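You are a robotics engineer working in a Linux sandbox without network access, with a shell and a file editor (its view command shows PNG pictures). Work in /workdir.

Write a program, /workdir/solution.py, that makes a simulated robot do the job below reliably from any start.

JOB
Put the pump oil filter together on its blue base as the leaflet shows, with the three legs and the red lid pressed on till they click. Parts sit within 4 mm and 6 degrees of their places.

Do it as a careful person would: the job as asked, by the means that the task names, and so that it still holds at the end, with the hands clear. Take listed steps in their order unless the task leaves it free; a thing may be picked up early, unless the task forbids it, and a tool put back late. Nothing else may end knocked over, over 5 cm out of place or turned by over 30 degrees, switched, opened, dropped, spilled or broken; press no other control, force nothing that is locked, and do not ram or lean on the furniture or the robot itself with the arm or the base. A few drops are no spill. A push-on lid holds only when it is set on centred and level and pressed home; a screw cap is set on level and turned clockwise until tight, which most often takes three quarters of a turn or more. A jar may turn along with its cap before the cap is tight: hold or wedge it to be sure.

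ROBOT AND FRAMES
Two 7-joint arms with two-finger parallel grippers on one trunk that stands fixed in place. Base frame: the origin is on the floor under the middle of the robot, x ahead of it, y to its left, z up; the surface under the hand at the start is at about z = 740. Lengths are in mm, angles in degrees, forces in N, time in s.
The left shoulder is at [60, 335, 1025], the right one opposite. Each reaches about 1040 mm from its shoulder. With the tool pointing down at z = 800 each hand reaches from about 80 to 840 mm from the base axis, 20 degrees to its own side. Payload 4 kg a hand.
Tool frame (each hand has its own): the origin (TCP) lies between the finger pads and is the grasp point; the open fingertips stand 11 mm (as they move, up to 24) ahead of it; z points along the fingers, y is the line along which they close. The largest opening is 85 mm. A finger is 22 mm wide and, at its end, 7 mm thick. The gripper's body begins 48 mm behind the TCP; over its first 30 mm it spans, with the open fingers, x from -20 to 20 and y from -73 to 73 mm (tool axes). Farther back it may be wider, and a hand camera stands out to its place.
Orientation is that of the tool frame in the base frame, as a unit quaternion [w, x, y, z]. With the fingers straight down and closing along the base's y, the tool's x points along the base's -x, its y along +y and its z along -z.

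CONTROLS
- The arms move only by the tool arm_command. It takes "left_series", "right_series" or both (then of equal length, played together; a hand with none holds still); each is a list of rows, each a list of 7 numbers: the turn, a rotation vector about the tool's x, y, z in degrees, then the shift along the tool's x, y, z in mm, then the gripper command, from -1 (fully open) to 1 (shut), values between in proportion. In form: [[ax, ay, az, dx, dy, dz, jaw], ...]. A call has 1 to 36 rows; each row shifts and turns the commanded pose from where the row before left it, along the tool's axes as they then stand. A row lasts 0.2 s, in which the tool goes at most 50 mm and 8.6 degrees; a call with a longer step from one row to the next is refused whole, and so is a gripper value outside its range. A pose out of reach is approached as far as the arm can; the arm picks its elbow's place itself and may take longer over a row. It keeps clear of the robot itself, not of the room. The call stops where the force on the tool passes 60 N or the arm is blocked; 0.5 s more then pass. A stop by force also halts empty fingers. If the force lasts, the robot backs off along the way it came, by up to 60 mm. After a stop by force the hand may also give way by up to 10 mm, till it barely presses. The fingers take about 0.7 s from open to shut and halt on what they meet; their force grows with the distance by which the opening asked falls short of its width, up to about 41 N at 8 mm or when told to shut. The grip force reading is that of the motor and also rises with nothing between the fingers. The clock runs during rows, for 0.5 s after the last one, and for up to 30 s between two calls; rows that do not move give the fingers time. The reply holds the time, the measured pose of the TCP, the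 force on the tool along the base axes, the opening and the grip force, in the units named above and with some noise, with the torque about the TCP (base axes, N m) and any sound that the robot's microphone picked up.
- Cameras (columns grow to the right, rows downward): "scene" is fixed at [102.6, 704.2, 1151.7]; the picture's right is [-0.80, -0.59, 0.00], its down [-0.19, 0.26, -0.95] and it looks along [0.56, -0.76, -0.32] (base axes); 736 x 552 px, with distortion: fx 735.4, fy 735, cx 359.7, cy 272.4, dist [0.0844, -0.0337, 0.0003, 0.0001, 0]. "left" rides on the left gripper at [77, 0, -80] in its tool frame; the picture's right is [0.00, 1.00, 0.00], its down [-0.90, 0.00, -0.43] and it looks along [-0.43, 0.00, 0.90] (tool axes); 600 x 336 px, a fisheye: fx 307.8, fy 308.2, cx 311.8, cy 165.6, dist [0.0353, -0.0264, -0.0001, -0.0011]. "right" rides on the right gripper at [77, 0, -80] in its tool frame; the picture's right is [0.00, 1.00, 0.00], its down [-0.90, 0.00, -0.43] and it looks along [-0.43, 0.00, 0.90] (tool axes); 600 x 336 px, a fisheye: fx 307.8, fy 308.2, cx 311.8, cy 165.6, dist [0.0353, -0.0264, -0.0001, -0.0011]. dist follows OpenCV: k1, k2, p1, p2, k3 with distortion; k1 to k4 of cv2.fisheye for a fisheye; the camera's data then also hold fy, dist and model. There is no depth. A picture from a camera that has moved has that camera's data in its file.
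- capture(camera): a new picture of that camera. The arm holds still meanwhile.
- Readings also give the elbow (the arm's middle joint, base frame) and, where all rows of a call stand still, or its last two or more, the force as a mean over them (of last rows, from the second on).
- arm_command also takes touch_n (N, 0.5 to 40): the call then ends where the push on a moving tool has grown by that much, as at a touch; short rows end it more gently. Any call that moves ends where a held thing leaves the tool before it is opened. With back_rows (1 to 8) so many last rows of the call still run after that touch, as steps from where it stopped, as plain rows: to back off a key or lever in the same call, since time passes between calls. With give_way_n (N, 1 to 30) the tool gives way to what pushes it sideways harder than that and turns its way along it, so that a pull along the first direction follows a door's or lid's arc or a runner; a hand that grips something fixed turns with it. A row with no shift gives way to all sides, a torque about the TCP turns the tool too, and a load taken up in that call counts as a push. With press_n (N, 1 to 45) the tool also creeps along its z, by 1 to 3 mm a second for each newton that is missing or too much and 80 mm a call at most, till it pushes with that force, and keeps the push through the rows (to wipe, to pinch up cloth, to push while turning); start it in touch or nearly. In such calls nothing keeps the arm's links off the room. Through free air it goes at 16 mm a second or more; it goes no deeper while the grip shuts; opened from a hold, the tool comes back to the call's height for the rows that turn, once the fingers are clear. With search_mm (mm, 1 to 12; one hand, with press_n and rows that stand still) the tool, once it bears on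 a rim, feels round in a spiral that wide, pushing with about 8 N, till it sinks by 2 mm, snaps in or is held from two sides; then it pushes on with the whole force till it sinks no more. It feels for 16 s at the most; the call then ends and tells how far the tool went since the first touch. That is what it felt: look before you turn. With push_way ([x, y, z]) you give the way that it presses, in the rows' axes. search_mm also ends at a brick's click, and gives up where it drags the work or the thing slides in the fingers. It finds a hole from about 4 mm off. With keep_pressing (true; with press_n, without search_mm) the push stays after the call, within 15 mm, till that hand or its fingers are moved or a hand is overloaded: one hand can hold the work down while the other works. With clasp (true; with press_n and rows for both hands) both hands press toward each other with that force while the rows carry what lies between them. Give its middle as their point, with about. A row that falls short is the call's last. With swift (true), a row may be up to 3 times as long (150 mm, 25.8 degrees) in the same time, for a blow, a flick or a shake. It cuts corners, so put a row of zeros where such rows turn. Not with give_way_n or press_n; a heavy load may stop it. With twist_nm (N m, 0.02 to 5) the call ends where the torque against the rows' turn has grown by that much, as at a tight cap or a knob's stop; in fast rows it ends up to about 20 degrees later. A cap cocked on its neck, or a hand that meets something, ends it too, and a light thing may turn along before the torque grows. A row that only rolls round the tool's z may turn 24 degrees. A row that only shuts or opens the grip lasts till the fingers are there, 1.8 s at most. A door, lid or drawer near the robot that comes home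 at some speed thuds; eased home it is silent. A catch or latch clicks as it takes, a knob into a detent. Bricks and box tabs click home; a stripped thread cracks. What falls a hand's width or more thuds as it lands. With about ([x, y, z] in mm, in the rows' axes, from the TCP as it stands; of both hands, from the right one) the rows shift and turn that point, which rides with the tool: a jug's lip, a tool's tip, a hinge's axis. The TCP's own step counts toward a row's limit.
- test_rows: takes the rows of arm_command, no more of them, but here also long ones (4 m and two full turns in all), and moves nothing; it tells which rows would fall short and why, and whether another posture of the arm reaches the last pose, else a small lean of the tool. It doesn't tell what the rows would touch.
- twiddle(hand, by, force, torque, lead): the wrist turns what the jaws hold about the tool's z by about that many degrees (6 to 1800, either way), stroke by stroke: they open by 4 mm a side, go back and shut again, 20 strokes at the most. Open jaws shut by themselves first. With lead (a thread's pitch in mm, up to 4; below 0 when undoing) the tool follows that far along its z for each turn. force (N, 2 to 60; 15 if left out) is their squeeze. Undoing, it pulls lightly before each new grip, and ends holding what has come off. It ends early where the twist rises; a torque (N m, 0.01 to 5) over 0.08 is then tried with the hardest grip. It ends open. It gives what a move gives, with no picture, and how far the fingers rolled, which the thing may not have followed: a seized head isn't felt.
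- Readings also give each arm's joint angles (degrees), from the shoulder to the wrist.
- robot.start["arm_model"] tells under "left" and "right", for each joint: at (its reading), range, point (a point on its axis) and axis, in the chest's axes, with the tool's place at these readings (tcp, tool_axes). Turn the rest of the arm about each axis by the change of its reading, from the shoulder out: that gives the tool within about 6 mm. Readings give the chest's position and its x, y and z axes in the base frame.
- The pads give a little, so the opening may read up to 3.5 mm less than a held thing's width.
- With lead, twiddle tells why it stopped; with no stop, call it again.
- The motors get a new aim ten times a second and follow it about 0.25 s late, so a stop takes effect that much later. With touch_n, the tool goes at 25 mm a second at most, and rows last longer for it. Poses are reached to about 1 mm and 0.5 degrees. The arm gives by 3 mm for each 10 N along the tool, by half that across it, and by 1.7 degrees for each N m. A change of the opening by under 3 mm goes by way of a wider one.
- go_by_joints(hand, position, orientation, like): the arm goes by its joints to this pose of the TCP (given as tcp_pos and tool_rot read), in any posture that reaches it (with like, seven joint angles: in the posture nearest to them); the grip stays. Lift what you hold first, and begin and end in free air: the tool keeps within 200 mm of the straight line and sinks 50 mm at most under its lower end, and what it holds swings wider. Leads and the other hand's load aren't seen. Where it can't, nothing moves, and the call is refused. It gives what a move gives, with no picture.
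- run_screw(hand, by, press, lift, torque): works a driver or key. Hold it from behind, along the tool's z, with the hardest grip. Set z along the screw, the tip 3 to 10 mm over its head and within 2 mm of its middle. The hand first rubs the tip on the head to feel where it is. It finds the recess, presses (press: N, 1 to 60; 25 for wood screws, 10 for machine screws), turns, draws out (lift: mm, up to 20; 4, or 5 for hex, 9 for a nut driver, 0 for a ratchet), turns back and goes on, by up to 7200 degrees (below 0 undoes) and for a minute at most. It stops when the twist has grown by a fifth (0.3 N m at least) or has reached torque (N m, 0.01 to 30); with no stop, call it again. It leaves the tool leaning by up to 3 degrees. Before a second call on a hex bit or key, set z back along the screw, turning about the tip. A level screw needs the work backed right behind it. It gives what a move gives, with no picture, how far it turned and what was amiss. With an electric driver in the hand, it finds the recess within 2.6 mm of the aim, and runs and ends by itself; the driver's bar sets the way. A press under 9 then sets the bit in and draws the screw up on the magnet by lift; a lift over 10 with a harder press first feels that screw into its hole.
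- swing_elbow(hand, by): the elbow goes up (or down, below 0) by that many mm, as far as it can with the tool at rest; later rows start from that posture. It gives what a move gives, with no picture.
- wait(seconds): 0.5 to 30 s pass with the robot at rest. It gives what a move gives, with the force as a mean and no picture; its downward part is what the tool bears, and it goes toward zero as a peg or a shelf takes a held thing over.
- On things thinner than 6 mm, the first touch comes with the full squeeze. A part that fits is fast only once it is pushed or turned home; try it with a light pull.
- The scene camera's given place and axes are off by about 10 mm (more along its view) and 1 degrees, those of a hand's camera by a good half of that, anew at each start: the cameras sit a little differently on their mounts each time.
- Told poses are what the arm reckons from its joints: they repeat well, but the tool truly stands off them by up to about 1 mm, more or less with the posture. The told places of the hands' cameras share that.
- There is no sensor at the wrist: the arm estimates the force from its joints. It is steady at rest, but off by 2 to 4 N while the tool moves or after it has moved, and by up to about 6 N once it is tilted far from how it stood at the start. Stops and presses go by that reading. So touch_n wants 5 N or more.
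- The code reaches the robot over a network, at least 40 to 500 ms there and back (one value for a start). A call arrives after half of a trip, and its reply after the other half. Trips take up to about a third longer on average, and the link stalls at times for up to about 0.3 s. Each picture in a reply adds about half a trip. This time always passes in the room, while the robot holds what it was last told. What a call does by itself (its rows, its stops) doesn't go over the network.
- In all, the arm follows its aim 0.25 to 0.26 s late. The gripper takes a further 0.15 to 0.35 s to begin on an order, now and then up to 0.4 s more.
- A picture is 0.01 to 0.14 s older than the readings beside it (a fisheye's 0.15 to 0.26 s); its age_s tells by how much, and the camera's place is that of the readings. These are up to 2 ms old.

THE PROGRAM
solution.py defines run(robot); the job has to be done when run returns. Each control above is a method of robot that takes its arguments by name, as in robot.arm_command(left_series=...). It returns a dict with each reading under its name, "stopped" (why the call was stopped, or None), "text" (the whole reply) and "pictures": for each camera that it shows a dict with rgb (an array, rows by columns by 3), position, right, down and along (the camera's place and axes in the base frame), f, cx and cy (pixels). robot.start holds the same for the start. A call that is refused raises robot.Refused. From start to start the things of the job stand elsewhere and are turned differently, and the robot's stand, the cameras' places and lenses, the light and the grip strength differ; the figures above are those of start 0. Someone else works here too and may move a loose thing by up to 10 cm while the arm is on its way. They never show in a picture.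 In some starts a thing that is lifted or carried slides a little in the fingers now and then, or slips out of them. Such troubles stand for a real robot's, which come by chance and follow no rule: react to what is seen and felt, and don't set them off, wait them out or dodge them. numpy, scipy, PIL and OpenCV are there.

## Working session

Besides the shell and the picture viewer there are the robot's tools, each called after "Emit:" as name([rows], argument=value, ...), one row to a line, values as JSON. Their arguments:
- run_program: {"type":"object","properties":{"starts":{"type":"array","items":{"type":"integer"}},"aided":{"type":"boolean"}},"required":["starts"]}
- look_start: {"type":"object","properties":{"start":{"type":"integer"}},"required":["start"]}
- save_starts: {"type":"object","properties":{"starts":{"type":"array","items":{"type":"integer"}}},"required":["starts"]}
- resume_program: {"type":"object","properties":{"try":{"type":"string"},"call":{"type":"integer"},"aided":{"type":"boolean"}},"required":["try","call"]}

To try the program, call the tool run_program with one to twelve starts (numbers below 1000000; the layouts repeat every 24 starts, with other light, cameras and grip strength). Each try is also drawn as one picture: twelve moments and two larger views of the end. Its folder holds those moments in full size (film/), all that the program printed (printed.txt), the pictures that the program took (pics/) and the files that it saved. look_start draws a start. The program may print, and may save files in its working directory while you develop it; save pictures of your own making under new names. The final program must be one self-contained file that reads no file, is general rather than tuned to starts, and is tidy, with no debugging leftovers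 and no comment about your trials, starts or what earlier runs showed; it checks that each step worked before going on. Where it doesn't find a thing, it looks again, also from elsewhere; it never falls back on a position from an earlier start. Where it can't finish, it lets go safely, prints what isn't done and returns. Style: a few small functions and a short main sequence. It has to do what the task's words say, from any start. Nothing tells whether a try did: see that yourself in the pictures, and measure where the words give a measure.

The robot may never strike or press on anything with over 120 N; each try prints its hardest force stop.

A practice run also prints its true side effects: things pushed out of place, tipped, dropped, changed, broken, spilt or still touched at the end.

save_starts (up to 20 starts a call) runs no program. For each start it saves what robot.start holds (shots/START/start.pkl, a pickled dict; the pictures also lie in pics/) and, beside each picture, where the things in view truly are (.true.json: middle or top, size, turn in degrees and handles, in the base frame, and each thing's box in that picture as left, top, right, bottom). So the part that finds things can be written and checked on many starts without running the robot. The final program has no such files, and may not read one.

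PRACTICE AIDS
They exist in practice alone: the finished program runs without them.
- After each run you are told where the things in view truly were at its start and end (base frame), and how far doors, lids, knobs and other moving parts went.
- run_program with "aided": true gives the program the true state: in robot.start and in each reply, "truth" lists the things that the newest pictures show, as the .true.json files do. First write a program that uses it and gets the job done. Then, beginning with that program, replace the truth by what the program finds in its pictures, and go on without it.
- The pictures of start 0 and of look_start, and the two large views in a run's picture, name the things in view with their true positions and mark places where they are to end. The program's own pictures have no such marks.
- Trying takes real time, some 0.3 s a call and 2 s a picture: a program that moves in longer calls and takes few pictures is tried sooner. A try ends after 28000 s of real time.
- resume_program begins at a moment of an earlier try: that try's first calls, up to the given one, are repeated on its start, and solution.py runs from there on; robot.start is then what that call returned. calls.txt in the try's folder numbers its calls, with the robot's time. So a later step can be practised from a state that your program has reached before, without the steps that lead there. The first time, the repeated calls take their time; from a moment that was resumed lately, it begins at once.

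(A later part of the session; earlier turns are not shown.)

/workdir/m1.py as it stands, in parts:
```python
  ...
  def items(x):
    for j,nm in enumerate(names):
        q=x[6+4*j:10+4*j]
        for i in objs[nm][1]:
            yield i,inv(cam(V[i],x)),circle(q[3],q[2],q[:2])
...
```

```bash
mkdir -p /workdir/src; cd /workdir/src; cat > a_motion.py <<'E'
import numpy as np, pickle, cv2
from scipy.spatial.transform import Rotation as Rot
np.set_printoptions(precision=1,suppress=True,linewidth=200)
inv=np.linalg.inv
TABLE=740.
def pose(p=(0,0,0),rv=(0,0,0)):
    T=np.eye(4);T[:3,:3]=cv2.Rodrigues(np.radians(np.array(rv,float)))[0];T[:3,3]=p;return T
def rotvec(T): return Rot.from_matrix(T[:3,:3]).as_rotvec(degrees=True)
def at(T,P): return np.asarray(P)@T[:3,:3].T+T[:3,3]
def up(d): return pose((0,0,d))
def spin(a): return pose(rv=(0,0,a))
def wrap(a): return (a+180)%360-180
FLIP=pose(rv=(180,0,0))
def tool(p,heading=0,pitch=0): return pose(p,(0,0,heading))@pose(rv=(0,-pitch,0))@FLIP
def split(T):
    x,y,z,w=Rot.from_matrix((T@FLIP)[:3,:3]).as_quat()
    h=wrap(np.degrees(2*np.arctan2(z,w)))
    return h,rotvec(spin(-h)@T@FLIP)
def tip(gap): return np.interp(gap,[0,16,28,44,60,85],[24,24.5,23.8,22,19,11])
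def hull(gap):
    P=[(x,s*(gap/2+out),tip(gap)-back) for s in(-1,1) for back,outs,xs in((0,(0,7),11),(18,(8,),11),(36,(14,),13),(46,(22,31),14),(60,(31,),20)) for out in outs for x in(-xs,0,xs)]
    P+=[(x,y,-48) for x in(-20,0,20) for y in range(-48,49,12)]
    P+=[(x,y,z) for x,z in((45,-62),(65,-62),(85,-66),(105,-78)) for y in range(-40,41,16)]
    P+=[(48*np.cos(a),48*np.sin(a),z) for a in np.arange(12)*np.pi/6 for z in(-85,-150,-230)]
    return np.array(P,float)
def clearance(T,gap,posts):
    P=at(T,hull(gap));d=np.hypot(P[:,None,0]-posts[:,0],P[:,None,1]-posts[:,1])-posts[:,2]
    return np.maximum(d,P[:,None,2]-posts[:,3]).min()
class Arm:
    shots=[]
    def __init__(s,robot,side):
        s.r=robot;s.side=side;s.last=robot.start;s.jaw=-1;s.sign=1 if side=='left' else -1
        s.sh=np.array([60,335*s.sign,1025.])
    def get(s,k): return s.last[s.side+'_'+k]
    @property
    def T(s):
        q=s.get('tool_rot');T=pose(s.get('tcp_pos'));T[:3,:3]=Rot.from_quat([*q[1:],q[0]]).as_matrix();return T
    def az(s,T): return np.degrees(np.arctan2(T[1,3]-s.sh[1],T[0,3]-s.sh[0]))
    def wrist(s,T): return T[:3,3]-309*T[:3,2]-s.sh
    def strain(s,T):
        v=s.wrist(T);d=np.linalg.norm(v)
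        if not 290<d<722: return 1e3
        u=v/d;n=np.array([0,0,1])-u[2]*u;n/=np.linalg.norm(n)
        a=(421**2-314**2+d*d)/(2*d);fore=(v-a*u-np.sqrt(421**2-a*a)*n)/314
        side=np.cross(n,u);z=T[:3,2]
        bend=np.degrees(np.arctan2(z@np.cross(side,fore),z@fore));lean=np.degrees(np.arcsin(abs(z@side)))
        turn=abs(wrap(split(T)[0]-s.az(T)))
        return (max(0,d-680)/20)**2+(max(0,25-np.hypot(max(bend,0),lean))/5)**2+(max(0,bend-100)/4)**2+(turn/90)**2+(max(0,turn-140)/10)**2+(max(0,-s.sign*T[1,3])/200)**2
    def reachable(s,T):
        v=s.wrist(T);r=np.hypot(*v[:2]);over=r-np.sqrt(715**2-v[2]**2)
        return pose((*(-v[:2]/r*max(over,0)),0))@T
    def rows(s,goals,step):
        A=s.T;h0,s0=split(A);g=s.az(A)-s.sign*s.get('joint angles')[6];h0=g+wrap(h0-g)
        out=[]
        for B in goals:
            h1,s1=split(B);p0=A[:3,3].copy();p1=B[:3,3]
            h1=h0+wrap(h1-h0) if abs(wrap(h1-h0))<15 else s.az(B)+wrap(h1-s.az(B))
            n=int(max(1,np.ceil(np.linalg.norm(p1-p0)/step),np.ceil(np.hypot(h1-h0,np.linalg.norm(s1-s0))/7.5)))
            for t in np.arange(1,n+1)/n:
                N=pose(p0+t*(p1-p0),(0,0,h0+t*(h1-h0)))@pose(rv=s0+t*(s1-s0))@FLIP
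                D=inv(A)@N;out.append([*map(float,rotvec(D)),*map(float,D[:3,3]),s.jaw]);A=N
            h0,s0=h1,s1
        return out
    def send(s,rows,**k):
        for i in range(0,len(rows),36):
            s.last=s.r.arm_command(**{s.side+'_series':rows[i:i+36]},**k)
            if s.last['stopped']: break
    def log(s,tag,B=None):
        e='' if B is None else f'err {s.T[:3,3]-B[:3,3]} {rotvec(inv(B)@s.T)}'
        extra={k:str(v)[:110] for k,v in s.last.items() if not k.startswith(('left_','right_','chest','truth','text','pictures','clock','arm_model','stopped in')) and v and 'allow a turn' not in k}
        if 'as much as was' in str(s.last['stopped']): extra['stopped']='touch'
        print(f"{s.last['clock']:6.1f} {s.side[0]} {tag} {s.T[:3,3]} {e} F{s.get('ft_force')} gap {s.get('finger_gap')} g{s.get('gripper_force')} q {np.round(s.get('joint angles')).astype(int)} {extra or ''}")
    def move(s,*goals,step=40,still=1,tag='',**k):
        s.send(s.rows(goals,step)+[[0]*6+[s.jaw]]*still,**k);s.log(tag,goals[-1])
    def grip(s,gap):
        s.jaw=float(np.clip(1-2*gap/85,-1,1));s.send([[0]*6+[s.jaw]]);s.log(f'grip {gap}')
    def snap(s,tag='',cam=None):
        r=s.r.capture(camera=cam or s.side)
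        Arm.shots.append(dict(tag=tag,hand=s.side,pic=r['pictures'][cam or s.side],last={k:v for k,v in s.last.items() if k!='pictures'},truth=r.get('truth')))
        return r
def save(): pickle.dump(Arm.shots,open('shots.pkl','wb'))
E
cat > a_task.py <<'E'
PINS=[(62*np.cos(np.radians(x)),62*np.sin(np.radians(x))) for x in (90,-25,205)]
SIZE={'catch beaker':(27.5,78),'stand leg':(8,122),'filter cup':(30,86),'brass strainer':(22,10),'paper cartridge':(22,52),'spreader disc':(22,10),'filter lid':(30,28),'oil funnel':(28,56)}
def run(robot):
    try: job(robot)
    finally: save()
def job(robot):
    L,R=Arm(robot,'left'),Arm(robot,'right')
    W={};legs=[]
    def note(r):
        for t in r['truth']:
            if t['name']!='stand leg': W[t['name']]=t
        l=[t for t in r['truth'] if t['name']=='stand leg']
        if len(l)==3: legs[:]=l
        note.legs=l
    def show(*names):
        print('      TRUTH',*[(t['name'],t['centre'],t['yaw'],t['tilt']) for n in names for t in (note.legs if n=='stand leg' else [W[n]])])
    def look(a,tag): note(a.snap(tag))
    def park(a):
        T=tool((400,450*a.sign,1050),0,0)
        if np.abs(a.T-T).max()>5: a.move(a.reachable(up(max(0,1030-a.T[2,3]))@a.T),T,still=0,tag='park')
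    note(robot.start)
    L.move(tool((450,450,1050),0,0)); R.move(tool((450,-420,1050),0,0))
    for a in (L,R):
        for x,y,pt in ((470,220,10),(620,200,25)):
            a.move(tool((x,y*a.sign,1040),0,pt),still=2);look(a,'over')
        park(a)
    rack=sorted(legs,key=lambda t:t['centre'][1]);rx,ry=rack[0]['centre'][:2]
    def frame(n,off):
        b=W[n];return pose((*b['centre'][:2],b['foot_top_z'][0]),(0,0,b['yaw']))@pose((0,off,0))
    def base(): return frame('filter base',-14.5)
    def posts(*skip):
        P=[(*t['centre'][:2],SIZE[t['name']][0],t['foot_top_z'][1]) for t in [*W.values(),*legs] if t['name'] in SIZE and not any(t is k for k in skip)]
        P+=[(*at(base(),(x,y+14.5,0))[:2],22,751) for x in(-55,-20,20,55) for y in(-48,0,48)]
        if not any(W['cup bracket'] is k for k in skip):
            B=frame('cup bracket',-17.9);P+=[(*at(B,(x*k,y*k,0))[:2],r,B[2,3]+9) for x,y in PINS for k,r in((0,36),(.7,14),(1,13))]
        P+=[(rx,ry+y,25,752) for y in range(-60,110,20)]+[(rx,ry-55,15,775)]
        return np.array(P)
    def cost(a,T,gap,P): return a.strain(T)+(max(0,10-clearance(T,gap,P))/3)**2
    def travel(a,T,hang,P,**k):
        p,q=a.T[:2,3],T[:2,3];u=np.clip((P[:,:2]-p)@(q-p)/((q-p)@(q-p)+1e-6),0,1)
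        near=np.linalg.norm(p+u[:,None]*(q-p)-P[:,:2],axis=1)<P[:,2]+120
        z=max([TABLE,*P[near,3]])+hang+25
        a.move(*[a.reachable(up(max(0,z-X[2,3]))@X) for X in(a.T,T)],T,still=2,**k)
    def carry(t,here,goal,grasps,width,room,hover,force,free=True,sink=4):
        name=t['name'];P=posts(t);best=[]
        turns=[spin(h) for h in range(0,360,15)] if free else [np.eye(4)]
        for a in (L,R):
            for pen,G in grasps:
                c1,i=min((cost(a,here()@S@G,width+room,P),i) for i,S in enumerate(turns))
                c2,j=min((cost(a,up(hover/2)@goal()@S@G,width+8,P),i) for i,S in enumerate(turns))
                best.append((c1+c2+pen,len(best),a,G,turns[i],turns[j]))
        c,_,a,G,S1,S2=min(best);G1=here()@S1@G
        print('==',name,a.side,'cost',round(c,1),'G',G[:3,3],split(G),split(G1)[0],'clear',clearance(G1,width+room,P))
        park(R if a is L else L)
        a.jaw=1-2*min(85,width+room)/85
        for k in range(3):
            travel(a,a.reachable(up(60)@G1),30,posts(),tag='pre');look(a,name+' pre');show(name)
            N=here()@S1@G;moved=np.abs(N-G1).max()>2;G1=N
            if not moved: break
            print('MOVED')
        a.move(up(20)@G1,G1,step=15,still=2,tag='at')
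        a.grip(0)
        a.move(up(35)@G1,step=12,still=2,tag='lift');look(a,name+' lift');show(name)
        G2=goal()@S2@G
        if not a.last['stopped'] and a.get('finger_gap')>width-6:
            travel(a,up(hover)@G2,G[2,3]+5,P,tag='hover');look(a,name+' hover');show(name,'filter base')
        if a.get('finger_gap')<width-6:
            print('LOST',name);a.grip(85);a.move(up(100)@a.T);look(a,'lost');show(name);note(a.snap('lost','scene'));show(name);return False
        G2=goal()@S2@G
        a.move(up(hover-8)@G2,step=5,still=2,tag='near')
        a.move(up(-sink)@G2,step=3,touch_n=8,tag='down');look(a,name+' down');show(name)
        if force:
            a.move(up(-20)@a.T,step=2,touch_n=force,tag='press');show(name)
        a.grip(min(85,width+12))
        a.move(a.reachable(up(70)@a.T),step=20,still=2,tag='up');look(a,name+' after');show(name,'filter base')
        return True
    def round_part(t,width,low,goal,hover=30,force=0,room=22,sink=4):
        grasps=[((pt/15)**2,tool((0,0,low+11*abs(np.sin(np.radians(pt)))),0,pt)@up(-tip(width))) for pt in(0,8,16,24,32)]
        def here():
            u=t if t['name']=='stand leg' else W[t['name']]
            return pose((*u['centre'][:2],u['foot_top_z'][0]))
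        return carry(t,here,goal,grasps,width,room,hover,force,sink=sink)
    def on(x,y,z): return lambda: pose(at(base(),(x,y,z)))
    B=frame('cup bracket',-17.9);f=np.array(W['oil funnel']['centre'][:2])
    if W['oil funnel']['tilt']>5: print('funnel lies');return
    if min(np.linalg.norm(at(B,(x*k,y*k,0))[:2]-f)-r for x,y in PINS for k,r in((0,36),(.7,14),(1,13)))<34:
        if not round_part(W['oil funnel'],56,40,lambda:pose((rx,ry-55,752)),hover=40): return
    if not round_part(W['catch beaker'],55,52,on(0,0,11)): return
    for pin,leg in zip(PINS,rack):
        if not round_part(leg,16,80,on(*pin,11),hover=35,force=25,room=12): return
    grasps=[((pt/15)**2+(flip==0),spin(ang)@tool((52,0,1.5+11*abs(np.sin(np.radians(pt)))),flip,pt)@up(-tip(28))) for ang in(90,-25,205) for flip in(180,0) for pt in(0,8,16,24,-8,-16)]
    if not carry(W['cup bracket'],lambda:frame('cup bracket',-17.9),lambda:base()@up(117),grasps,28,20,35,0,free=False): return
    if not round_part(W['filter cup'],53,60,on(0,0,126-22),hover=45): return
    top=W['filter cup']['foot_top_z'][1]-TABLE;print('cup top',top)
    def cup(z): return lambda: pose((*W['filter cup']['centre'][:2],TABLE+top+z))
    if not round_part(W['brass strainer'],44,3,cup(-1),hover=25,sink=0): return
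    if not round_part(W['paper cartridge'],44,38,cup(-35),hover=55,sink=0): return
    if not round_part(W['spreader disc'],44,3,cup(-1),hover=25,sink=0): return
    if not round_part(W['filter lid'],60,2,cup(-9),hover=30,force=35): return
    lid=W['filter lid']
    if not round_part(W['oil funnel'],56,40,lambda:pose((*lid['centre'][:2],lid['foot_top_z'][1]-15)),hover=35,sink=8): return
    park(L);park(R)
E
cat a_motion.py a_task.py > ../solution.py; cd ..; python -c "import solution"
```

```text
(no output)
```

Emit:
run_program(starts=[1,0], aided=true)

```text
start 1: the program ran to its end; ended at 254 s after 138 calls; force stops 0; side effects: none; picture: runs/008_start1/film.png
truly, at the start (base frame, mm): filter base middle [629.0, -27.0, 753.0], turned -68.0 degrees; catch beaker middle [415.0, 213.0, 779.0], turned 2.0 degrees; cup bracket middle [559.0, 163.0, 744.0], turned 8.0 degrees; filter cup middle [661.0, -250.0, 783.0], turned 178.0 degrees; brass strainer middle [733.0, -348.0, 745.0], turned -47.0 degrees; paper cartridge middle [587.0, -162.0, 766.0], turned 3.0 degrees; spreader disc middle [487.0, -201.0, 745.0], turned -75.0 degrees; oil funnel middle [625.0, 349.0, 768.0], turned -149.0 degrees; stand leg middle [731.0, 280.0, 813.0], turned 90.0 degrees; stand leg middle [731.0, 235.0, 813.0], turned 90.0 degrees; stand leg middle [731.0, 190.0, 813.0], turned 90.0 degrees; filter lid middle [463.0, -73.0, 754.0], turned 95.0 degrees
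truly, at the end (base frame, mm): filter base middle [629.0, -27.0, 753.0], turned -68.0 degrees; catch beaker middle [615.0, -32.0, 790.0], turned -13.0 degrees; cup bracket middle [633.0, -26.0, 861.0], turned -68.0 degrees; filter cup middle [616.0, -32.0, 886.0], turned -167.0 degrees; brass strainer middle [616.0, -32.0, 852.0], turned -10.0 degrees; paper cartridge middle [616.0, -32.0, 883.0], turned 12.0 degrees; spreader disc middle [577.0, -216.0, 745.0], turned -73.0 degrees; oil funnel middle [625.0, 349.0, 768.0], turned -149.0 degrees; stand leg middle [570.0, 10.0, 812.0], turned 60.0 degrees; stand leg middle [613.0, -94.0, 812.0], turned 30.0 degrees; stand leg middle [673.0, -9.0, 812.0], turned 45.0 degrees; filter lid middle [463.0, -73.0, 754.0], turned 95.0 degrees; tall rotor middle [576.0, -450.0, 752.0], turned -90.0 degrees; short rotor middle [676.0, -450.0, 748.0], turned -90.0 degrees; tall stator middle [526.0, -550.0, 752.0], turned -90.0 degrees; short stator middle [626.0, -550.0, 748.0], turned -90.0 degrees
-0.   0.1] F[-0.4, 0.6, 0.2] gap 66.0 g0.1 q [ 12  44 -10  92  12  37 -13] 
 221.8 r grip 0 [ 583.8 -162.5  802.3]  F[0.0, -0.2, 1.6] gap 43.2 g42.6 q [ 12  44 -10  92  12  37 -13] 
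 223.6 r lift [ 584.7 -162.9  835.5] err [ 0.7 -0.1 -0.8] [-0.  -0.   0.1] F[-2.4, 0.2, 0.0] gap 43.2 g43.0 q [ 11  41 -10  91  11  42 -12] 
      TRUTH ('paper cartridge', [587.0, -162.0, 799.0], 2.0, 0)
 227.3 r hover [ 612.6  -32.4 1009.6] err [-0.7  1.1 -0.7] [ 0.1 -0.2 -0.2] F[-2.6, -0.3, -2.1] gap 43.2 g42.8 q [ 21  42 -17  55  12  77  -4] 
      TRUTH ('paper cartridge', [615.0, -31.0, 973.0], 18.0, 0) ('filter base', [629.0, -27.0, 753.0], -68.0, 0)
 229.4 r near [ 612.7  -34.1 1003.1] err [-0.6 -0.6  0.8] [ 0.1 -0.2 -0.3] F[-1.9, -0.7, 0.7] gap 43.2 g42.4 q [ 21  42 -17  56  12  76  -4] 
 233.6 r down [613.3 -33.6 954.8] err [-0.  -0.1 -0.5] [-0.2  0.5  0.2] F[0.0, 1.4, -0.9] gap 43.2 g42.5 q [ 20  42 -16  63  12  68  -6] 
      TRUTH ('paper cartridge', [616.0, -32.0, 919.0], 17.0, 1)
 235.6 r grip 56 [613.3 -33.5 954.4]  F[-0.3, 1.0, -0.9] gap 56.1 g0.0 q [ 20  42 -16  63  12  68  -6] 
 237.6 r up [ 613.5  -33.1 1023.9] err [ 0.2  0.4 -0.5] [ 0.  0. -0.] F[-0.5, -0.9, 0.3] gap 56.1 g0.0 q [ 21  41 -16  53  11  79  -4] 
      TRUTH ('paper cartridge', [616.0, -32.0, 883.0], 12.0, 0) ('filter base', [629.0, -27.0, 753.0], -68.0, 0)
== spreader disc right cost 0.0 G [ 0.  0. 25.] (np.float64(0.0), array([-0.,  0.,  0.])) 15.0 clear 35.974797105741686
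 242.1 r pre [ 486.  -201.6  826.1] err [-1.  -0.6  1.1] [-0.1 -0.4  0.1] F[-0.4, -0.9, -0.7] gap 66.0 g0.0 q [  8  36 -12 104  10  42 -11] 
      TRUTH ('spreader disc', [487.0, -201.0, 745.0], -75.0, 0)
 244.8 r at [ 487.4 -201.   764.9] err [ 0.4  0.  -0.1] [-0.1  0.2  0.1] F[0.2, 0.0, -1.4] gap 66.0 g0.1 q [ 10  42 -10 106  12  33 -13] 
 246.8 r grip 0 [ 487.5 -201.   765.2]  F[-0.6, 0.2, -1.5] gap 0.0 g34.2 q [ 10  42 -10 106  12  33 -13] 
 248.6 r lift [ 486.9 -200.8  799.8] err [-0.1  0.2 -0.2] [0.3 0.2 0.1] F[0.5, 0.9, -1.3] gap 0.0 g33.2 q [  9  38 -11 105  11  38 -12] 
      TRUTH ('spreader disc', [577.0, -216.0, 745.0], -73.0, 0)
LOST spreader disc
 251.2 r grip 85 [ 486.8 -200.8  799.6]  F[-0.5, 0.5, -0.3] gap 85.2 g0.2 q [  9  38 -11 105  11  38 -12] 
 252.8 r  [ 486.9 -200.8  899.9] err [0.1 0.  0.3] [-0.   0.1 -0. ] F[-0.2, -1.1, -0.1] gap 85.2 g0.1 q [  7  28 -14  99   8  53  -9] 
      TRUTH ('spreader disc', [577.0, -216.0, 745.0], -73.0, 0)
      TRUTH ('spreader disc', [577.0, -216.0, 745.0], -73.0, 0)

start 0: the program ran to its end; ended at 283 s after 183 calls; force stops 0; side effects: none; picture: runs/008_start0/film.png
truly, at the start (base frame, mm): filter base middle [632.0, -47.0, 753.0], turned -158.0 degrees; catch beaker middle [589.0, 201.0, 779.0], turned -76.0 degrees; cup bracket middle [427.0, -50.0, 744.0], turned 146.0 degrees; filter cup middle [736.0, -202.0, 783.0], turned 88.0 degrees; brass strainer middle [458.0, 179.0, 745.0], turned -114.0 degrees; paper cartridge middle [654.0, -189.0, 766.0], turned 92.0 degrees; spreader disc middle [411.0, -192.0, 745.0], turned -12.0 degrees; oil funnel middle [489.0, -70.0, 768.0], turned -11.0 degrees; stand leg middle [731.0, 280.0, 813.0], turned 90.0 degrees; stand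 leg middle [731.0, 235.0, 813.0], turned 90.0 degrees; stand leg middle [731.0, 190.0, 813.0], turned 90.0 degrees; filter lid middle [534.0, -244.0, 754.0], turned -176.0 degrees; tall rotor middle [576.0, -450.0, 752.0], turned -90.0 degrees
truly, at the end (base frame, mm): filter base middle [632.0, -47.0, 753.0], turned -158.0 degrees; catch beaker middle [627.0, -33.0, 790.0], turned -91.0 degrees; cup bracket middle [633.0, -50.0, 861.0], turned -158.0 degrees; filter cup middle [627.0, -33.0, 886.0], turned 103.0 degrees; brass strainer middle [628.0, -33.0, 852.0], turned -81.0 degrees; paper cartridge middle [626.0, -32.0, 883.0], turned 102.0 degrees; spreader disc middle [627.0, -34.0, 914.0], turned 3.0 degrees; oil funnel middle [752.0, 1.0, 768.0], turned 16.0 degrees; stand leg middle [669.0, 12.0, 812.0], turned 60.0 degrees; stand leg middle [565.0, -30.0, 812.0], turned 45.0 degrees; stand leg middle [649.0, -91.0, 812.0], turned 75.0 degrees; filter lid middle [627.0, -33.0, 934.0], turned -161.0 degrees; filter leaflet middle [887.0, -4.0, 873.0], turned -89.0 degrees
98  24  39 -15] 
 257.4 r lift [ 534.3 -243.4  795.7] err [ 0.3  0.6 -0.3] [0.1 0.  0.2] F[0.9, 0.0, -0.2] gap 58.9 g40.2 q [ -4  43 -22  97  22  43 -14] 
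      TRUTH ('filter lid', [534.0, -244.0, 789.0], -176.0, 0)
 260.8 r hover [626.5 -32.9 970.4] err [ 0.5  0.1 -0.6] [ 0.1 -0.2  0.1] F[1.5, -0.5, -0.9] gap 58.9 g40.4 q [ 19  53 -28  40  22  90  -7] 
      TRUTH ('filter lid', [626.0, -34.0, 963.0], -161.0, 0) ('filter base', [632.0, -47.0, 753.0], -158.0, 0)
 262.2 r near [625.5 -33.3 963.2] err [-0.5 -0.3  0.2] [ 0.1 -0.2  0.1] F[1.6, 0.6, -0.1] gap 58.9 g40.5 q [ 19  53 -28  42  22  89  -7] 
 264.9 r down [626.9 -32.5 942.5] err [0.9 0.5 5.5] [0.1 0.3 0.1] F[1.4, 0.7, 1.5] gap 58.9 g40.8 q [ 18  54 -27  45  22  85  -8] {'stopped': 'touch'}
      TRUTH ('filter lid', [627.0, -33.0, 935.0], -161.0, 0)
 267.8 r press [626.8 -32.3 941.1] err [-0.1  0.2 18.6] [-0.   0.6 -0. ] F[-3.8, -3.4, 26.1] gap 58.9 g41.1 q [ 18  53 -27  46  22  83  -8] {'heard': 'snap'}
      TRUTH ('filter lid', [627.0, -33.0, 935.0], -161.0, 0)
 269.9 r grip 72 [626.6 -32.4 941.2]  F[1.6, 0.5, 1.5] gap 72.1 g0.0 q [ 18  53 -27  47  22  83  -8] 
 271.7 r up [628.2 -32.2 992.3] err [  1.6   0.2 -18.9] [ 0.  -0.5  0. ] F[1.3, 0.9, 0.2] gap 72.1 g0.1 q [ 20  53 -26  37  21  93  -6] 
      TRUTH ('filter lid', [627.0, -33.0, 934.0], -161.0, 0) ('filter base', [632.0, -47.0, 753.0], -158.0, 0)
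== oil funnel right cost 2.4 G [-5.4  0.  62. ] (np.float64(0.0), array([ -0., -16.,  -0.])) 30.0 clear 6.658230171643861
 274.4 r pre [741.1   9.3 861.6] err [-0.2  0.  -0.4] [0.1 0.1 0.1] F[1.3, 0.2, 0.2] gap 78.0 g0.1 q [ 18  63 -26  41  25  63  -6] 
      TRUTH ('oil funnel', [746.0, 12.0, 768.0], 17.0, 180)
 276.5 r at [741.2   8.9 802.5] err [-0.1 -0.4  0.5] [0.1 0.1 0.1] F[0.5, 0.1, -0.2] gap 78.0 g0.1 q [ 18  67 -24  45  25  56  -7] 
 278.1 r grip 0 [741.3   9.  802.9]  F[0.7, -0.4, 0.4] gap 11.6 g40.7 q [ 18  67 -24  45  25  56  -7] 
 279.6 r lift [741.1  10.  836.7] err [-0.2  0.7 -0.3] [-0.1 -0.2  0. ] F[1.9, -0.9, -1.1] gap 11.6 g40.9 q [ 19  65 -24  42  24  61  -6] 
      TRUTH ('oil funnel', [747.0, 12.0, 802.0], 17.0, 179)
LOST oil funnel
 281.3 r grip 85 [741.1   9.9 836.6]  F[1.9, -0.9, -1.0] gap 84.8 g0.0 q [ 19  65 -24  42  24  61  -6] 
 282.6 r  [740.9  10.1 936.8] err [-0.2  0.2  0.2] [0. 0. 0.] F[1.7, 0.3, -0.6] gap 84.8 g0.1 q [ 20  61 -25  30  22  75  -3] 
      TRUTH ('oil funnel', [752.0, 1.0, 768.0], 16.0, 180)
      TRUTH ('oil funnel', [752.0, 1.0, 768.0], 16.0, 180)
```

```bash
cd /workdir; cut -c1-210 runs/008_start0/printed.txt | sed -n 7,150p
```

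```text
  22.8 r  [ 620.5 -199.4 1038.8] err [ 0.5  0.6 -1.2] [ 0. -0. -0.] F[-0.9, -0.6, -1.4] gap 85.3 g0.1 q [ -4  24 -30  86  27  51 -35] 
  25.6 r park [ 399.5 -450.4 1050.5] err [-0.5 -0.4  0.5] [ 0.1  0.2 -0.2] F[0.6, 1.1, 1.4] gap 85.3 g0.0 q [-44   9 -29  97   4  75  15] 
== oil funnel left cost 0.6 G [-2.7  0.  61.1] (np.float64(0.0), array([-0., -8., -0.])) -45.0 clear 35.44664512750762
  30.9 l pre [488.6 -67.  861.3] err [1.5 1.1 0.2] [ 0.1 -0.1 -0.2] F[0.0, 0.3, 0.3] gap 78.3 g0.0 q [ 31  44 -21  81  18  50 -11] 
      TRUTH ('oil funnel', [489.0, -70.0, 768.0], -11.0, 0)
  33.0 l at [486.7 -67.8 801.6] err [-0.4  0.3  0.5] [ 0.1 -0.1 -0.2] F[0.4, 0.2, -0.1] gap 78.3 g0.2 q [ 32  48 -18  84  20  42 -13] 
  34.9 l grip 0 [486.7 -68.5 801.5]  F[0.2, 1.1, -0.3] gap 55.9 g40.8 q [ 32  48 -19  84  20  43 -13] 
  36.4 l lift [487.  -67.6 836.1] err [-0.1  0.5  0. ] [-0.   0.1  0.2] F[-0.8, -0.7, -0.3] gap 55.9 g40.9 q [ 31  45 -20  83  19  47 -12] 
      TRUTH ('oil funnel', [489.0, -70.0, 803.0], -11.0, 1)
  40.5 l hover [728.7 138.3 852.7] err [-0.9  0.9 -0.4] [-0.  -0.  -0.3] F[-0.2, 0.7, -0.1] gap 55.9 g40.4 q [  5  62 -27  45  19  71  37] 
      TRUTH ('oil funnel', [730.0, 135.0, 819.0], -25.0, 1) ('filter base', [632.0, -47.0, 753.0], -158.0, 0)
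  41.9 l near [729.7 137.4 844.8] err [ 0.1  0.  -0.3] [0.1 0.  0.2] F[0.5, 0.0, -0.8] gap 55.9 g39.9 q [  5  62 -27  45  19  70  38] 
  44.0 l down [729.9 136.6 835.3] err [ 0.3 -0.8 26.2] [0.  0.1 0.3] F[-0.2, -1.1, 1.1] gap 54.8 g36.0 q [  5  63 -26  46  19  69  38] {'stopped': 'touch'}
      TRUTH ('oil funnel', [734.0, 131.0, 800.0], -13.0, 13)
  45.2 l grip 68 [729.8 136.9 834.8]  F[0.0, -0.5, -0.1] gap 68.9 g0.2 q [  5  63 -26  46  19  69  38] 
  47.0 l up [730.2 137.4 904.9] err [0.4 0.5 0.1] [-0. -0. -0.] F[-0.8, 0.4, -1.9] gap 68.3 g0.1 q [  6  60 -27  39  18  78  39] 
      TRUTH ('oil funnel', [746.0, 12.0, 768.0], 17.0, 180) ('filter base', [632.0, -47.0, 753.0], -158.0, 0)
== catch beaker left cost 0.1 G [ 0.   0.  71.9] (np.float64(0.0), array([-0.,  0.,  0.])) -15.0 clear 27.073039371217945
  50.2 l pre [589.  200.1 871.7] err [ 0.  -0.9 -0.2] [-0.1 -0.1 -0.1] F[0.0, 0.4, 0.2] gap 77.5 g0.1 q [  4  42 -16  80  12  60  -8] 
      TRUTH ('catch beaker', [589.0, 201.0, 779.0], -76.0, 0)
  52.2 l at [588.8 200.9 812.2] err [-0.2 -0.1  0.3] [ 0.2  0.1 -0.1] F[-0.3, -1.3, 0.1] gap 77.5 g0.0 q [  5  47 -15  83  14  52  -9] 
  54.2 l grip 0 [589.2 200.9 812.6]  F[-0.5, -0.5, 2.3] gap 54.3 g40.8 q [  5  47 -15  83  14  52  -9] 
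  55.8 l lift [588.3 200.5 845.9] err [-0.7 -0.5 -1. ] [ 0.2  0.1 -0.1] F[0.4, -0.9, -1.9] gap 54.3 g40.6 q [  5  44 -15  82  13  56  -9] 
      TRUTH ('catch beaker', [588.0, 201.0, 812.0], -76.0, 0)
  58.8 l hover [626.6 -33.4 853.5] err [0.  0.2 0.6] [-0.3 -0.1 -0.2] F[-0.2, 0.2, -0.5] gap 54.3 g40.2 q [ 28  62 -16  42  14  78  -8] 
      TRUTH ('catch beaker', [626.0, -33.0, 820.0], -91.0, 0) ('filter base', [632.0, -47.0, 753.0], -158.0, 0)
  60.3 l near [626.8 -33.5 845.4] err [0.2 0.1 0.5] [-0.3 -0.1 -0.2] F[-0.9, -0.1, -0.2] gap 54.3 g40.5 q [ 28  62 -16  42  14  77  -9] 
  62.8 l down [627.  -33.6 823.5] err [ 0.4 -0.   4.6] [0.  0.1 0.1] F[-2.4, 0.4, 6.0] gap 54.3 g40.2 q [ 27  63 -18  44  16  74 -10] 
      TRUTH ('catch beaker', [627.0, -33.0, 790.0], -91.0, 0)
  64.5 l grip 67 [626.9 -33.6 823.5]  F[-0.6, -0.3, 0.2] gap 67.5 g0.0 q [ 27  63 -18  44  16  74 -10] 
  66.2 l up [626.2 -33.7 889.2] err [-0.7 -0.1 -4.3] [-0.  0.  0.] F[0.5, -0.5, -1.1] gap 67.5 g0.0 q [ 28  60 -18  38  15  83  -8] 
      TRUTH ('catch beaker', [627.0, -33.0, 790.0], -91.0, 0) ('filter base', [632.0, -47.0, 753.0], -158.0, 0)
== stand leg left cost 3.2 G [ -6.8   0.  106.6] (np.float64(0.0), array([ -0., -16.,  -0.])) -15.0 clear 5.922932114306491
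  69.3 l pre [725.4 192.3 919.7] err [0.9 0.6 1.1] [-0.1  0.1  0.2] F[0.5, -0.1, 0.0] gap 28.4 g0.0 q [  4  46 -16  64  13  55  -4] 
      TRUTH ('stand leg', [731.0, 280.0, 813.0], 90.0, 0) ('stand leg', [731.0, 235.0, 813.0], 90.0, 0) ('stand leg', [731.0, 190.0, 813.0], 90.0, 0)
  71.3 l at [724.8 191.1 858.4] err [ 0.3 -0.6 -0.2] [-0.1  0.1  0.2] F[-0.4, -0.3, 0.5] gap 28.4 g0.1 q [  4  50 -15  69  15  47  -6] 
  72.5 l grip 0 [724.6 191.5 858.1]  F[-0.2, 1.1, 0.5] gap 15.9 g40.8 q [  4  50 -15  69  15  47  -6] 
  74.0 l lift [723.9 191.8 894.5] err [-0.6  0.1  0.9] [-0.2  0.3  0.3] F[-1.1, 0.7, -2.6] gap 15.9 g40.7 q [  3  47 -16  67  14  51  -5] 
      TRUTH ('stand leg', [731.0, 280.0, 813.0], 90.0, 0) ('stand leg', [731.0, 235.0, 813.0], 90.0, 0) ('stand leg', [731.0, 190.0, 849.0], 89.0, 0)
  77.9 l hover [645.  -88.3 891.8] err [ 1.1 -0.6 -0.8] [ 0.2 -0.1 -0.1] F[-0.3, 0.8, -1.0] gap 15.9 g40.5 q [ 30  54 -17  54  18  59 -16] 
      TRUTH ('stand leg', [731.0, 280.0, 813.0], 90.0, 0) ('stand leg', [731.0, 235.0, 813.0], 90.0, 0) ('stand leg', [651.0, -92.0, 847.0], 75.0, 0) ('filter base', [632.0, -47.0, 753.0], -158.0, 0)
  79.3 l near [644.5 -88.  884.7] err [ 0.6 -0.3  0.1] [ 0.2 -0.1 -0.1] F[0.2, 0.1, 0.1] gap 15.9 g40.9 q [ 30  54 -16  55  19  58 -16] 
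  82.4 l down [643.6 -87.1 857.1] err [-0.3  0.6  3.5] [-0.1 -0.   0.1] F[-0.3, 0.4, -0.3] gap 15.9 g40.4 q [ 30  55 -16  57  19  54 -16] {'stopped': 'touch', 'heard': 'snap'}
      TRUTH ('stand leg', [731.0, 280.0, 813.0], 90.0, 0) ('stand leg', [731.0, 235.0, 813.0], 90.0, 0) ('stand leg', [649.0, -91.0, 812.0], 75.0, 0)
  85.3 l press [643.5 -87.1 857. ] err [-0.1  0.  19.9] [ 0.1  0.6 -0.2] F[-1.0, 1.0, 0.7] gap 15.9 g41.2 q [ 30  55 -16  58  19  52 -16] {'stopped': 'touch'}
      TRUTH ('stand leg', [731.0, 280.0, 813.0], 90.0, 0) ('stand leg', [731.0, 235.0, 813.0], 90.0, 0) ('stand leg', [649.0, -91.0, 812.0], 75.0, 0)
  86.5 l grip 28 [644.  -87.3 856.7]  F[-0.1, 1.5, -0.9] gap 28.4 g0.0 q [ 30  55 -16  58  19  52 -16] 
  88.2 l up [644.7 -87.  927.3] err [0.7 0.3 0.6] [ 0. -0. -0.] F[-0.4, 0.5, -0.5] gap 28.4 g0.0 q [ 30  52 -17  52  17  62 -14] 
      TRUTH ('stand leg', [731.0, 280.0, 813.0], 90.0, 0) ('stand leg', [731.0, 235.0, 813.0], 90.0, 0) ('stand leg', [649.0, -91.0, 812.0], 75.0, 0) ('filter base', [632.0, -47.0, 753.0], -158.0, 0)
== stand leg left cost 2.2 G [ -3.4   0.  105.8] (np.float64(0.0), array([-0., -8., -0.])) 15.0 clear 6.000338956057261
  91.6 l pre [727.7 234.1 917. ] err [-0.  -0.  -0.8] [-0.1 -0.1  0.1] F[-0.7, -0.3, 0.6] gap 28.4 g0.0 q [  7  52  -6  50   8  71 -28] 
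      TRUTH ('stand leg', [731.0, 280.0, 813.0], 90.0, 0) ('stand leg', [731.0, 235.0, 813.0], 90.0, 0) ('stand leg', [649.0, -91.0, 812.0], 75.0, 0)
  93.7 l at [727.7 233.6 858.1] err [-0.  -0.5  0.3] [-0.1 -0.1  0.1] F[0.1, 0.0, 0.2] gap 28.4 g0.0 q [  7  54  -7  56  10  63 -29] 
  95.0 l grip 0 [727.7 233.7 858.3]  F[0.5, 0.3, 0.5] gap 15.9 g40.7 q [  7  54  -7  56  10  63 -29] 
  96.6 l lift [727.4 233.6 892.6] err [-0.3 -0.5 -0.2] [0.2 0.2 0.1] F[0.8, 0.8, -1.7] gap 15.9 g40.7 q [  7  52  -7  54  10  67 -29] 
      TRUTH ('stand leg', [731.0, 280.0, 813.0], 90.0, 0) ('stand leg', [731.0, 235.0, 847.0], 90.0, 1) ('stand leg', [649.0, -91.0, 812.0], 75.0, 0)
 100.5 l hover [562.8 -28.9 892. ] err [ 1.1 -0.3  0.2] [ 0.2  0.  -0.2] F[-0.1, 0.3, -1.3] gap 15.9 g40.9 q [ 27  45 -17  71  16  58 -16] 
      TRUTH ('stand leg', [731.0, 280.0, 813.0], 90.0, 0) ('stand leg', [566.0, -31.0, 847.0], 45.0, 1) ('stand leg', [649.0, -91.0, 812.0], 75.0, 0) ('filter base', [632.0, -47.0, 753.0], -158.0, 0)
 101.9 l near [562.1 -29.9 883.6] err [ 0.4 -1.3 -0.2] [ 0.2  0.  -0.2] F[-0.3, 1.0, -0.1] gap 15.9 g40.1 q [ 27  45 -17  71  16  57 -17] 
 105.2 l down [562.2 -27.8 857.4] err [0.5 0.8 4.6] [-0.1 -0.   0.1] F[0.2, 0.6, 1.3] gap 15.9 g40.3 q [ 27  47 -17  74  16  54 -16] {'stopped': 'touch', 'heard': 'snap'}
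      TRUTH ('stand leg', [731.0, 280.0, 813.0], 90.0, 0) ('stand leg', [565.0, -30.0, 812.0], 45.0, 0) ('stand leg', [649.0, -91.0, 812.0], 75.0, 0)
 107.7 l press [562.2 -27.9 857.4] err [ 0.  -0.1 20. ] [-0.  -0.1 -0. ] F[0.1, 2.0, 0.9] gap 15.9 g40.3 q [ 27  47 -16  74  16  54 -16] {'stopped': 'touch'}
      TRUTH ('stand leg', [731.0, 280.0, 813.0], 90.0, 0) ('stand leg', [565.0, -30.0, 812.0], 45.0, 0) ('stand leg', [649.0, -91.0, 812.0], 75.0, 0)
 108.8 l grip 28 [562.2 -27.9 857.4]  F[0.5, 1.5, -0.3] gap 28.4 g0.0 q [ 27  47 -16  74  16  54 -16] 
 110.7 l up [562.2 -27.7 926.4] err [ 0.   0.2 -1. ] [-0.  0.  0.] F[-1.1, 0.2, -0.6] gap 28.4 g0.0 q [ 27  43 -17  68  14  63 -15] 
      TRUTH ('stand leg', [731.0, 280.0, 813.0], 90.0, 0) ('stand leg', [565.0, -30.0, 812.0], 45.0, 0) ('stand leg', [649.0, -91.0, 812.0], 75.0, 0) ('filter base', [632.0, -47.0, 753.0], -158.0, 0)
== stand leg left cost 2.1 G [ -3.4   0.  105.8] (np.float64(0.0), array([-0., -8., -0.])) 0.0 clear 6.000338956057282
 114.1 l pre [727.2 280.  918.4] err [-0.4  0.   0.6] [0.1 0.1 0. ] F[-0.5, 0.8, -0.8] gap 28.4 g0.0 q [ 1 50 -9 54  8 69 -9] 
      TRUTH ('stand leg', [731.0, 280.0, 813.0], 90.0, 0) ('stand leg', [565.0, -30.0, 812.0], 45.0, 0) ('stand leg', [649.0, -91.0, 812.0], 75.0, 0)
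 116.2 l at [727.6 280.  857.7] err [ 0.   0.  -0.1] [-0.2 -0.1 -0. ] F[0.1, 0.3, 0.4] gap 28.4 g0.0 q [  0  53 -10  58  10  61 -10] 
 117.5 l grip 0 [727.7 280.  857.9]  F[0.4, 0.0, 0.4] gap 15.9 g40.7 q [  0  53 -10  58  10  61 -10] 
 119.1 l lift [727.6 280.  892.7] err [ 0.   0.  -0.1] [0.1 0.3 0. ] F[-1.1, -0.1, -0.2] gap 15.9 g41.0 q [  0  51 -10  56  10  65 -10] 
      TRUTH ('stand leg', [731.0, 280.0, 848.0], 90.0, 1) ('stand leg', [565.0, -30.0, 812.0], 45.0, 0) ('stand leg', [649.0, -91.0, 812.0], 75.0, 0)
 122.8 l hover [665.9  13.8 891.4] err [ 0.   0.3 -0.4] [-0.  -0.2 -0. ] F[0.6, 0.2, -0.8] gap 15.9 g41.0 q [ 22  54 -15  51  13  68  -4] 
      TRUTH ('stand leg', [668.0, 12.0, 846.0], 60.0, 0) ('stand leg', [565.0, -30.0, 812.0], 45.0, 0) ('stand leg', [649.0, -91.0, 812.0], 75.0, 0) ('filter base', [632.0, -47.0, 753.0], -158.0, 0)
 124.2 l near [666.1  13.2 884.1] err [ 0.2 -0.3  0.3] [-0.  -0.2 -0. ] F[-1.1, 0.9, -0.2] gap 15.9 g40.6 q [ 22  55 -15  51  13  68  -4] 
 127.2 l down [666.4  13.5 857.1] err [0.5 0.  4.3] [-0.1 -0.1 -0. ] F[0.1, 0.1, -1.2] gap 15.9 g40.7 q [ 21  56 -15  54  13  64  -4] {'stopped': 'touch', 'heard': 'snap'}
      TRUTH ('stand leg', [669.0, 12.0, 812.0], 60.0, 0) ('stand leg', [565.0, -30.0, 812.0], 45.0, 0) ('stand leg', [649.0, -91.0, 812.0], 75.0, 0)
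 129.9 l press [666.5  13.4 857. ] err [ 0.1 -0.1 19.9] [-0. -0. -0.] F[-0.6, 0.2, 0.6] gap 15.9 g41.1 q [ 22  56 -15  54  13  64  -4] {'stopped': 'touch'}
      TRUTH ('stand leg', [669.0, 12.0, 812.0], 60.0, 0) ('stand leg', [565.0, -30.0, 812.0], 45.0, 0) ('stand leg', [649.0, -91.0, 812.0], 75.0, 0)
 131.1 l grip 28 [666.5  13.4 857. ]  F[0.5, -0.2, -0.8] gap 28.4 g0.1 q [ 22  56 -15  54  13  64  -4] 
 132.8 l up [666.5  13.7 927.1] err [0.  0.3 0.1] [-0.1  0.  -0. ] F[0.7, -0.2, -0.4] gap 28.4 g0.0 q [ 22  53 -15  47  12  74  -3] 
      TRUTH ('stand leg', [669.0, 12.0, 812.0], 60.0, 0) ('stand leg', [565.0, -30.0, 812.0], 45.0, 0) ('stand leg', [649.0, -91.0, 812.0], 75.0, 0) ('filter base', [632.0, -47.0, 753.0], -158.0, 0)
== cup bracket left cost 0.2 G [ 47.1 -22.   25.3] (np.float64(155.0), array([-0.,  0., -0.])) -59.00000000000003 clear 64.8640455715313
 136.5 l pre [410.1  10.3 824.8] err [-0.1  0.9 -0.5] [0.2 0.  0.1] F[-1.0, -0.2, -1.0] gap 48.3 g0.0 q [ 29  39 -20  98  18  46   1] 
      TRUTH ('cup bracket', [427.0, -50.0, 744.0], 146.0, 0)
 138.6 l at [409.8   8.7 765.3] err [-0.4 -0.7  0. ] [0.2 0.  0.1] F[-0.1, -0.1, -0.1] gap 48.3 g0.0 q [ 31  45 -18 100  21  38  -1] 
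 140.5 l grip 0 [410.7   8.7 765.6]  F[0.6, -0.2, 1.4] gap 28.1 g40.8 q [ 31  46 -18 100  20  38  -1] 
 142.0 l lift [410.    9.8 799.9] err [-0.2  0.4 -0.4] [-0.3  0.   0.1] F[0.1, -1.7, -2.3] gap 28.1 g40.6 q [ 29  42 -20  99  20  43   0] 
      TRUTH ('cup bracket', [426.0, -50.0, 779.0], 146.0, 0)
 145.7 l hover [574.4 -30.4 917.8] err [-0.2  0.4  0.5] [0.1 0.3 0.1] F[-1.0, 0.6, -1.5] gap 28.1 g40.6 q [ 32  50  -8  53   6  77 -35] 
      TRUTH ('cup bracket', [633.0, -50.0, 897.0], -158.0, 0) ('filter base', [632.0, -47.0, 753.0], -158.0, 0)
 147.1 l near [574.9 -31.  909.2] err [ 0.3 -0.2 -0.1] [ 0.1  0.1 -0.4] F[-0.4, 0.7, 0.0] gap 28.1 g40.9 q [ 32  51  -8  53   6  76 -36] 
 150.1 l down [574.8 -30.8 882. ] err [0.2 0.  3.7] [-0.1 -0.1 -0.1] F[-1.4, 1.1, 5.3] gap 28.1 g40.3 q [ 32  52  -8  56   6  72 -35] 
      TRUTH ('cup bracket', [633.0, -50.0, 861.0], -158.0, 0)
 151.7 l grip 40 [574.7 -30.8 881.9]  F[-0.2, -0.1, 0.4] gap 40.5 g0.1 q [ 32  52  -8  56   6  72 -35] 
 153.5 l up [574.5 -30.9 948.7] err [-0.2 -0.1 -3.2] [-0.  0. -0.] F[0.4, -0.8, -1.0] gap 40.5 g0.0 q [ 32  49  -8  49   6  82 -35] 
      TRUTH ('cup bracket', [633.0, -50.0, 861.0], -158.0, 0) ('filter base', [632.0, -47.0, 753.0], -158.0, 0)
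== filter cup right cost 0.3 G [-2.8  0.  81.6] (np.float64(0.0), array([-0., -8., -0.])) 15.0 clear 40.69761608028866
 157.7 l park [ 401.1  450.2 1051.7] err [1.1 0.2 1.7] [0.1 0.2 0.3] F[0.1, -0.7, -1.0] gap 40.5 g0.1 q [-16   8   5  97  -1  75  21] 
 161.8 r pre [ 732.4 -202.4  880.7] err [-0.9  0.3 -0.9] [-0.  -0.   0.1] F[-0.3, 0.0, -1.2] gap 75.3 g0.0 q [  1  56 -26  52  23  68  -7] 
      TRUTH ('filter cup', [736.0, -202.0, 783.0], 88.0, 0)
 163.9 r at [ 733.8 -202.9  821.7] err [ 0.5 -0.2  0.1] [ 0.  -0.1 -0.3] F[-1.2, -0.6, -0.1] gap 75.3 g0.0 q [  1  60 -25  55  24  61  -8] 
 165.8 r grip 0 [ 733.8 -202.7  822.2]  F[-1.1, -0.4, -0.1] gap 53.7 g40.7 q [  1  60 -25  55  24  61  -8] 
 167.3 r lift [ 732.9 -203.4  856.3] err [-0.4 -0.7 -0.3] [-0.  -0.1  0.3] F[1.8, 0.2, -2.2] gap 53.7 g40.4 q [  0  58 -26  53  24  66  -8] 
      TRUTH ('filter cup', [736.0, -203.0, 817.0], 88.0, 0)
 170.6 r hover [624.  -34.3 970.4] err [-0.1  0.7 -0.2] [ 0.  -0.  -0.1] F[1.1, 0.7, -0.1] gap 53.7 g40.9 q [ 14  46 -31  57  24  74 -10] 
      TRUTH ('filter cup', [627.0, -33.0, 931.0], 103.0, 0) ('filter base', [632.0, -47.0, 753.0], -158.0, 0)
 172.0 r near [624.6 -35.7 962.2] err [ 0.5 -0.7 -0.4] [ 0.  -0.  -0.1] F[0.2, 0.8, -0.4] gap 53.7 g40.4 q [ 14  46 -31  58  24  73 -11] 
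 175.6 r down [623.8 -34.1 924.9] err [-0.3  0.9  3.3] [-0.2  0.  -0.1] F[-0.9, 0.0, 4.3] gap 53.7 g40.4 q [ 14  48 -30  62  24  67 -12] 
      TRUTH ('filter cup', [626.0, -33.0, 886.0], 103.0, 0)
 177.2 r grip 65 [623.8 -34.2 925. ]  F[-0.2, 0.3, 0.2] gap 65.6 g0.1 q [ 14  48 -30  62  24  67 -12] 
 179.0 r up [623.3 -34.5 991.9] err [-0.5 -0.3 -3.1] [0. 0. 0.] F[1.8, 0.7, 0.2] gap 65.6 g0.0 q [ 15  45 -30  54  22  77 -10] 
      TRUTH ('filter cup', [626.0, -33.0, 886.0], 103.0, 0) ('filter base', [632.0, -47.0, 753.0], -158.0, 0)
cup top 189.0
== brass strainer left cost 0.8 G [-3.1  0.  26.3] (np.float64(0.0), array([-0., -8., -0.])) -75.00000000000004 clear 110.64865447294366
 183.2 r park [ 398.3 -448.8 1048.7] err [-1.7  1.2 -1.3] [0.  0.1 0.3] F[0.6, 0.9, -0.3] gap 65.6 g0.1 q [-37   8 -20  98   3  74  16] 
 187.3 l pre [457.4 181.9 825.3] err [ 0.2 -0.1 -1. ] [-0.4 -0.  -0.3] F[-0.7, 0.0, -0.1] gap 66.4 g0.0 q [  2  33 -18 112   5  32  53] 
      TRUTH ('brass strainer', [458.0, 179.0, 745.0], -114.0, 0)
 189.4 l at [456.7 181.6 766.2] err [-0.5 -0.4 -0.1] [-0.1 -0.2  0.3] F[0.5, -0.1, 0.9] gap 66.4 g0.0 q [  5  40 -15 115   8  23  52] 
 191.3 l grip 0 [456.9 181.6 766.6]  F[0.5, -0.1, 0.4] gap 43.5 g41.1 q [  5  40 -15 115   8  23  52] 
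 192.8 l lift [457.9 182.2 801.4] err [0.7 0.2 0.1] [ 0.  -0.1 -0.1] F[-0.8, -0.3, -1.4] gap 43.5 g40.8 q [  3  35 -17 114   7  28  52] 
      TRUTH ('brass strainer', [458.0, 180.0, 780.0], -114.0, 0)
 196.5 l hover [623.3 -30.8 980.1] err [-0.   0.7  0.8] [-0.3  0.2 -0.2] F[-0.3, 0.0, -0.9] gap 43.5 g40.6 q [30 48 -7 46  6 78 -5] 
      TRUTH ('brass strainer', [625.0, -32.0, 958.0], -69.0, 1) ('filter base', [632.0, -47.0, 753.0], -158.0, 0)
 197.9 l near [623.  -31.  971.1] err [-0.3  0.5 -0.2] [ 0.2  0.3 -0.1] F[0.1, 0.3, -0.8] gap 43.5 g40.3 q [30 48 -7 48  6 76 -6] 
 199.9 l down [623.4 -31.6 954.2] err [ 0.1 -0.1 -0.1] [ 0.4 -0.2 -0.1] F[0.4, 0.0, -0.3] gap 43.5 g40.7 q [30 49 -7 49  6 75 -6] 
      TRUTH ('brass strainer', [625.0, -33.0, 933.0], -69.0, 0)
 201.2 l grip 56 [623.5 -31.5 954.4]  F[0.0, -0.1, 0.0] gap 56.4 g0.0 q [30 49 -7 48  6 75 -6] 
 202.9 l up [ 623.1  -31.5 1024.1] err [-0.4  0.  -0.3] [-0. -0.  0.] F[0.1, 0.9, -0.7] gap 56.4 g0.0 q [31 49 -7 36  6 87 -5] 
      TRUTH ('brass strainer', [628.0, -33.0, 852.0], -81.0, 0) ('filter base', [632.0, -47.0, 753.0], -158.0, 0)
== paper cartridge right cost 0.3 G [-3.1  0.  61.3] (np.float64(0.0), array([-0., -8., -0.])) 15.0 clear 20.546554144394484
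 206.9 l park [ 401.5  450.7 1049.9] err [ 1.5  0.7 -0.1] [0.1 0.5 0.2] F[1.5, -0.4, -0.7] gap 56.4 g0.1 q [-12   8   8  98  -1  74  21] 
 211.2 r pre [ 650.7 -189.1  861.9] err [-0.3  0.7  0.6] [-0.   0.2  0. ] F[1.0, -0.2, -0.7] gap 65.6 g0.0 q [  1  47 -24  76  22  54 -13] 
      TRUTH ('paper cartridge', [654.0, -189.0, 766.0], 92.0, 0)
 213.2 r at [ 650.7 -189.6  801.6] err [-0.3  0.2  0.3] [-0. -0.  0.] F[1.5, -0.2, 0.4] gap 65.6 g0.1 q [  2  51 -22  79  23  46 -15] 
 214.9 r grip 0 [ 650.7 -189.6  801.7]  F[1.3, -0.2, 0.0] gap 43.2 g40.7 q [  2  51 -22  79  23  46 -15] 
 216.5 r lift [ 650.8 -189.9  836. ] err [-0.2 -0.1 -0.3] [-0. -0.  0.] F[-0.5, -0.7, -1.9] gap 43.2 g40.9 q [  1  48 -23  77  22  50 -14] 
      TRUTH ('paper cartridge', [654.0, -190.0, 800.0], 92.0, 0)
 219.5 r hover [ 623.5  -34.7 1010.4] err [ 0.2 -0.2  0.1] [ 0.1 -0.1  0.2] F[1.1, 0.6, -0.9] gap 43.2 g40.2 q [ 16  44 -28  52  20  80  -8] 
      TRUTH ('paper cartridge', [626.0, -34.0, 975.0], 106.0, 0) ('filter base', [632.0, -47.0, 753.0], -158.0, 0)
 221.0 r near [ 623.6  -34.4 1002.7] err [0.3 0.1 0.4] [ 0.2 -0.1 -0.4] F[1.1, 0.1, -0.7] gap 43.2 g40.1 q [ 16  45 -28  53  20  79  -8] 
 224.9 r down [623.8 -34.8 955.4] err [ 0.5 -0.3  0.1] [0.  0.3 0.1] F[2.0, -0.3, 0.1] gap 43.2 g40.8 q [ 15  46 -27  60  21  70  -9] 
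      TRUTH ('paper cartridge', [627.0, -34.0, 920.0], 106.0, 1)
```

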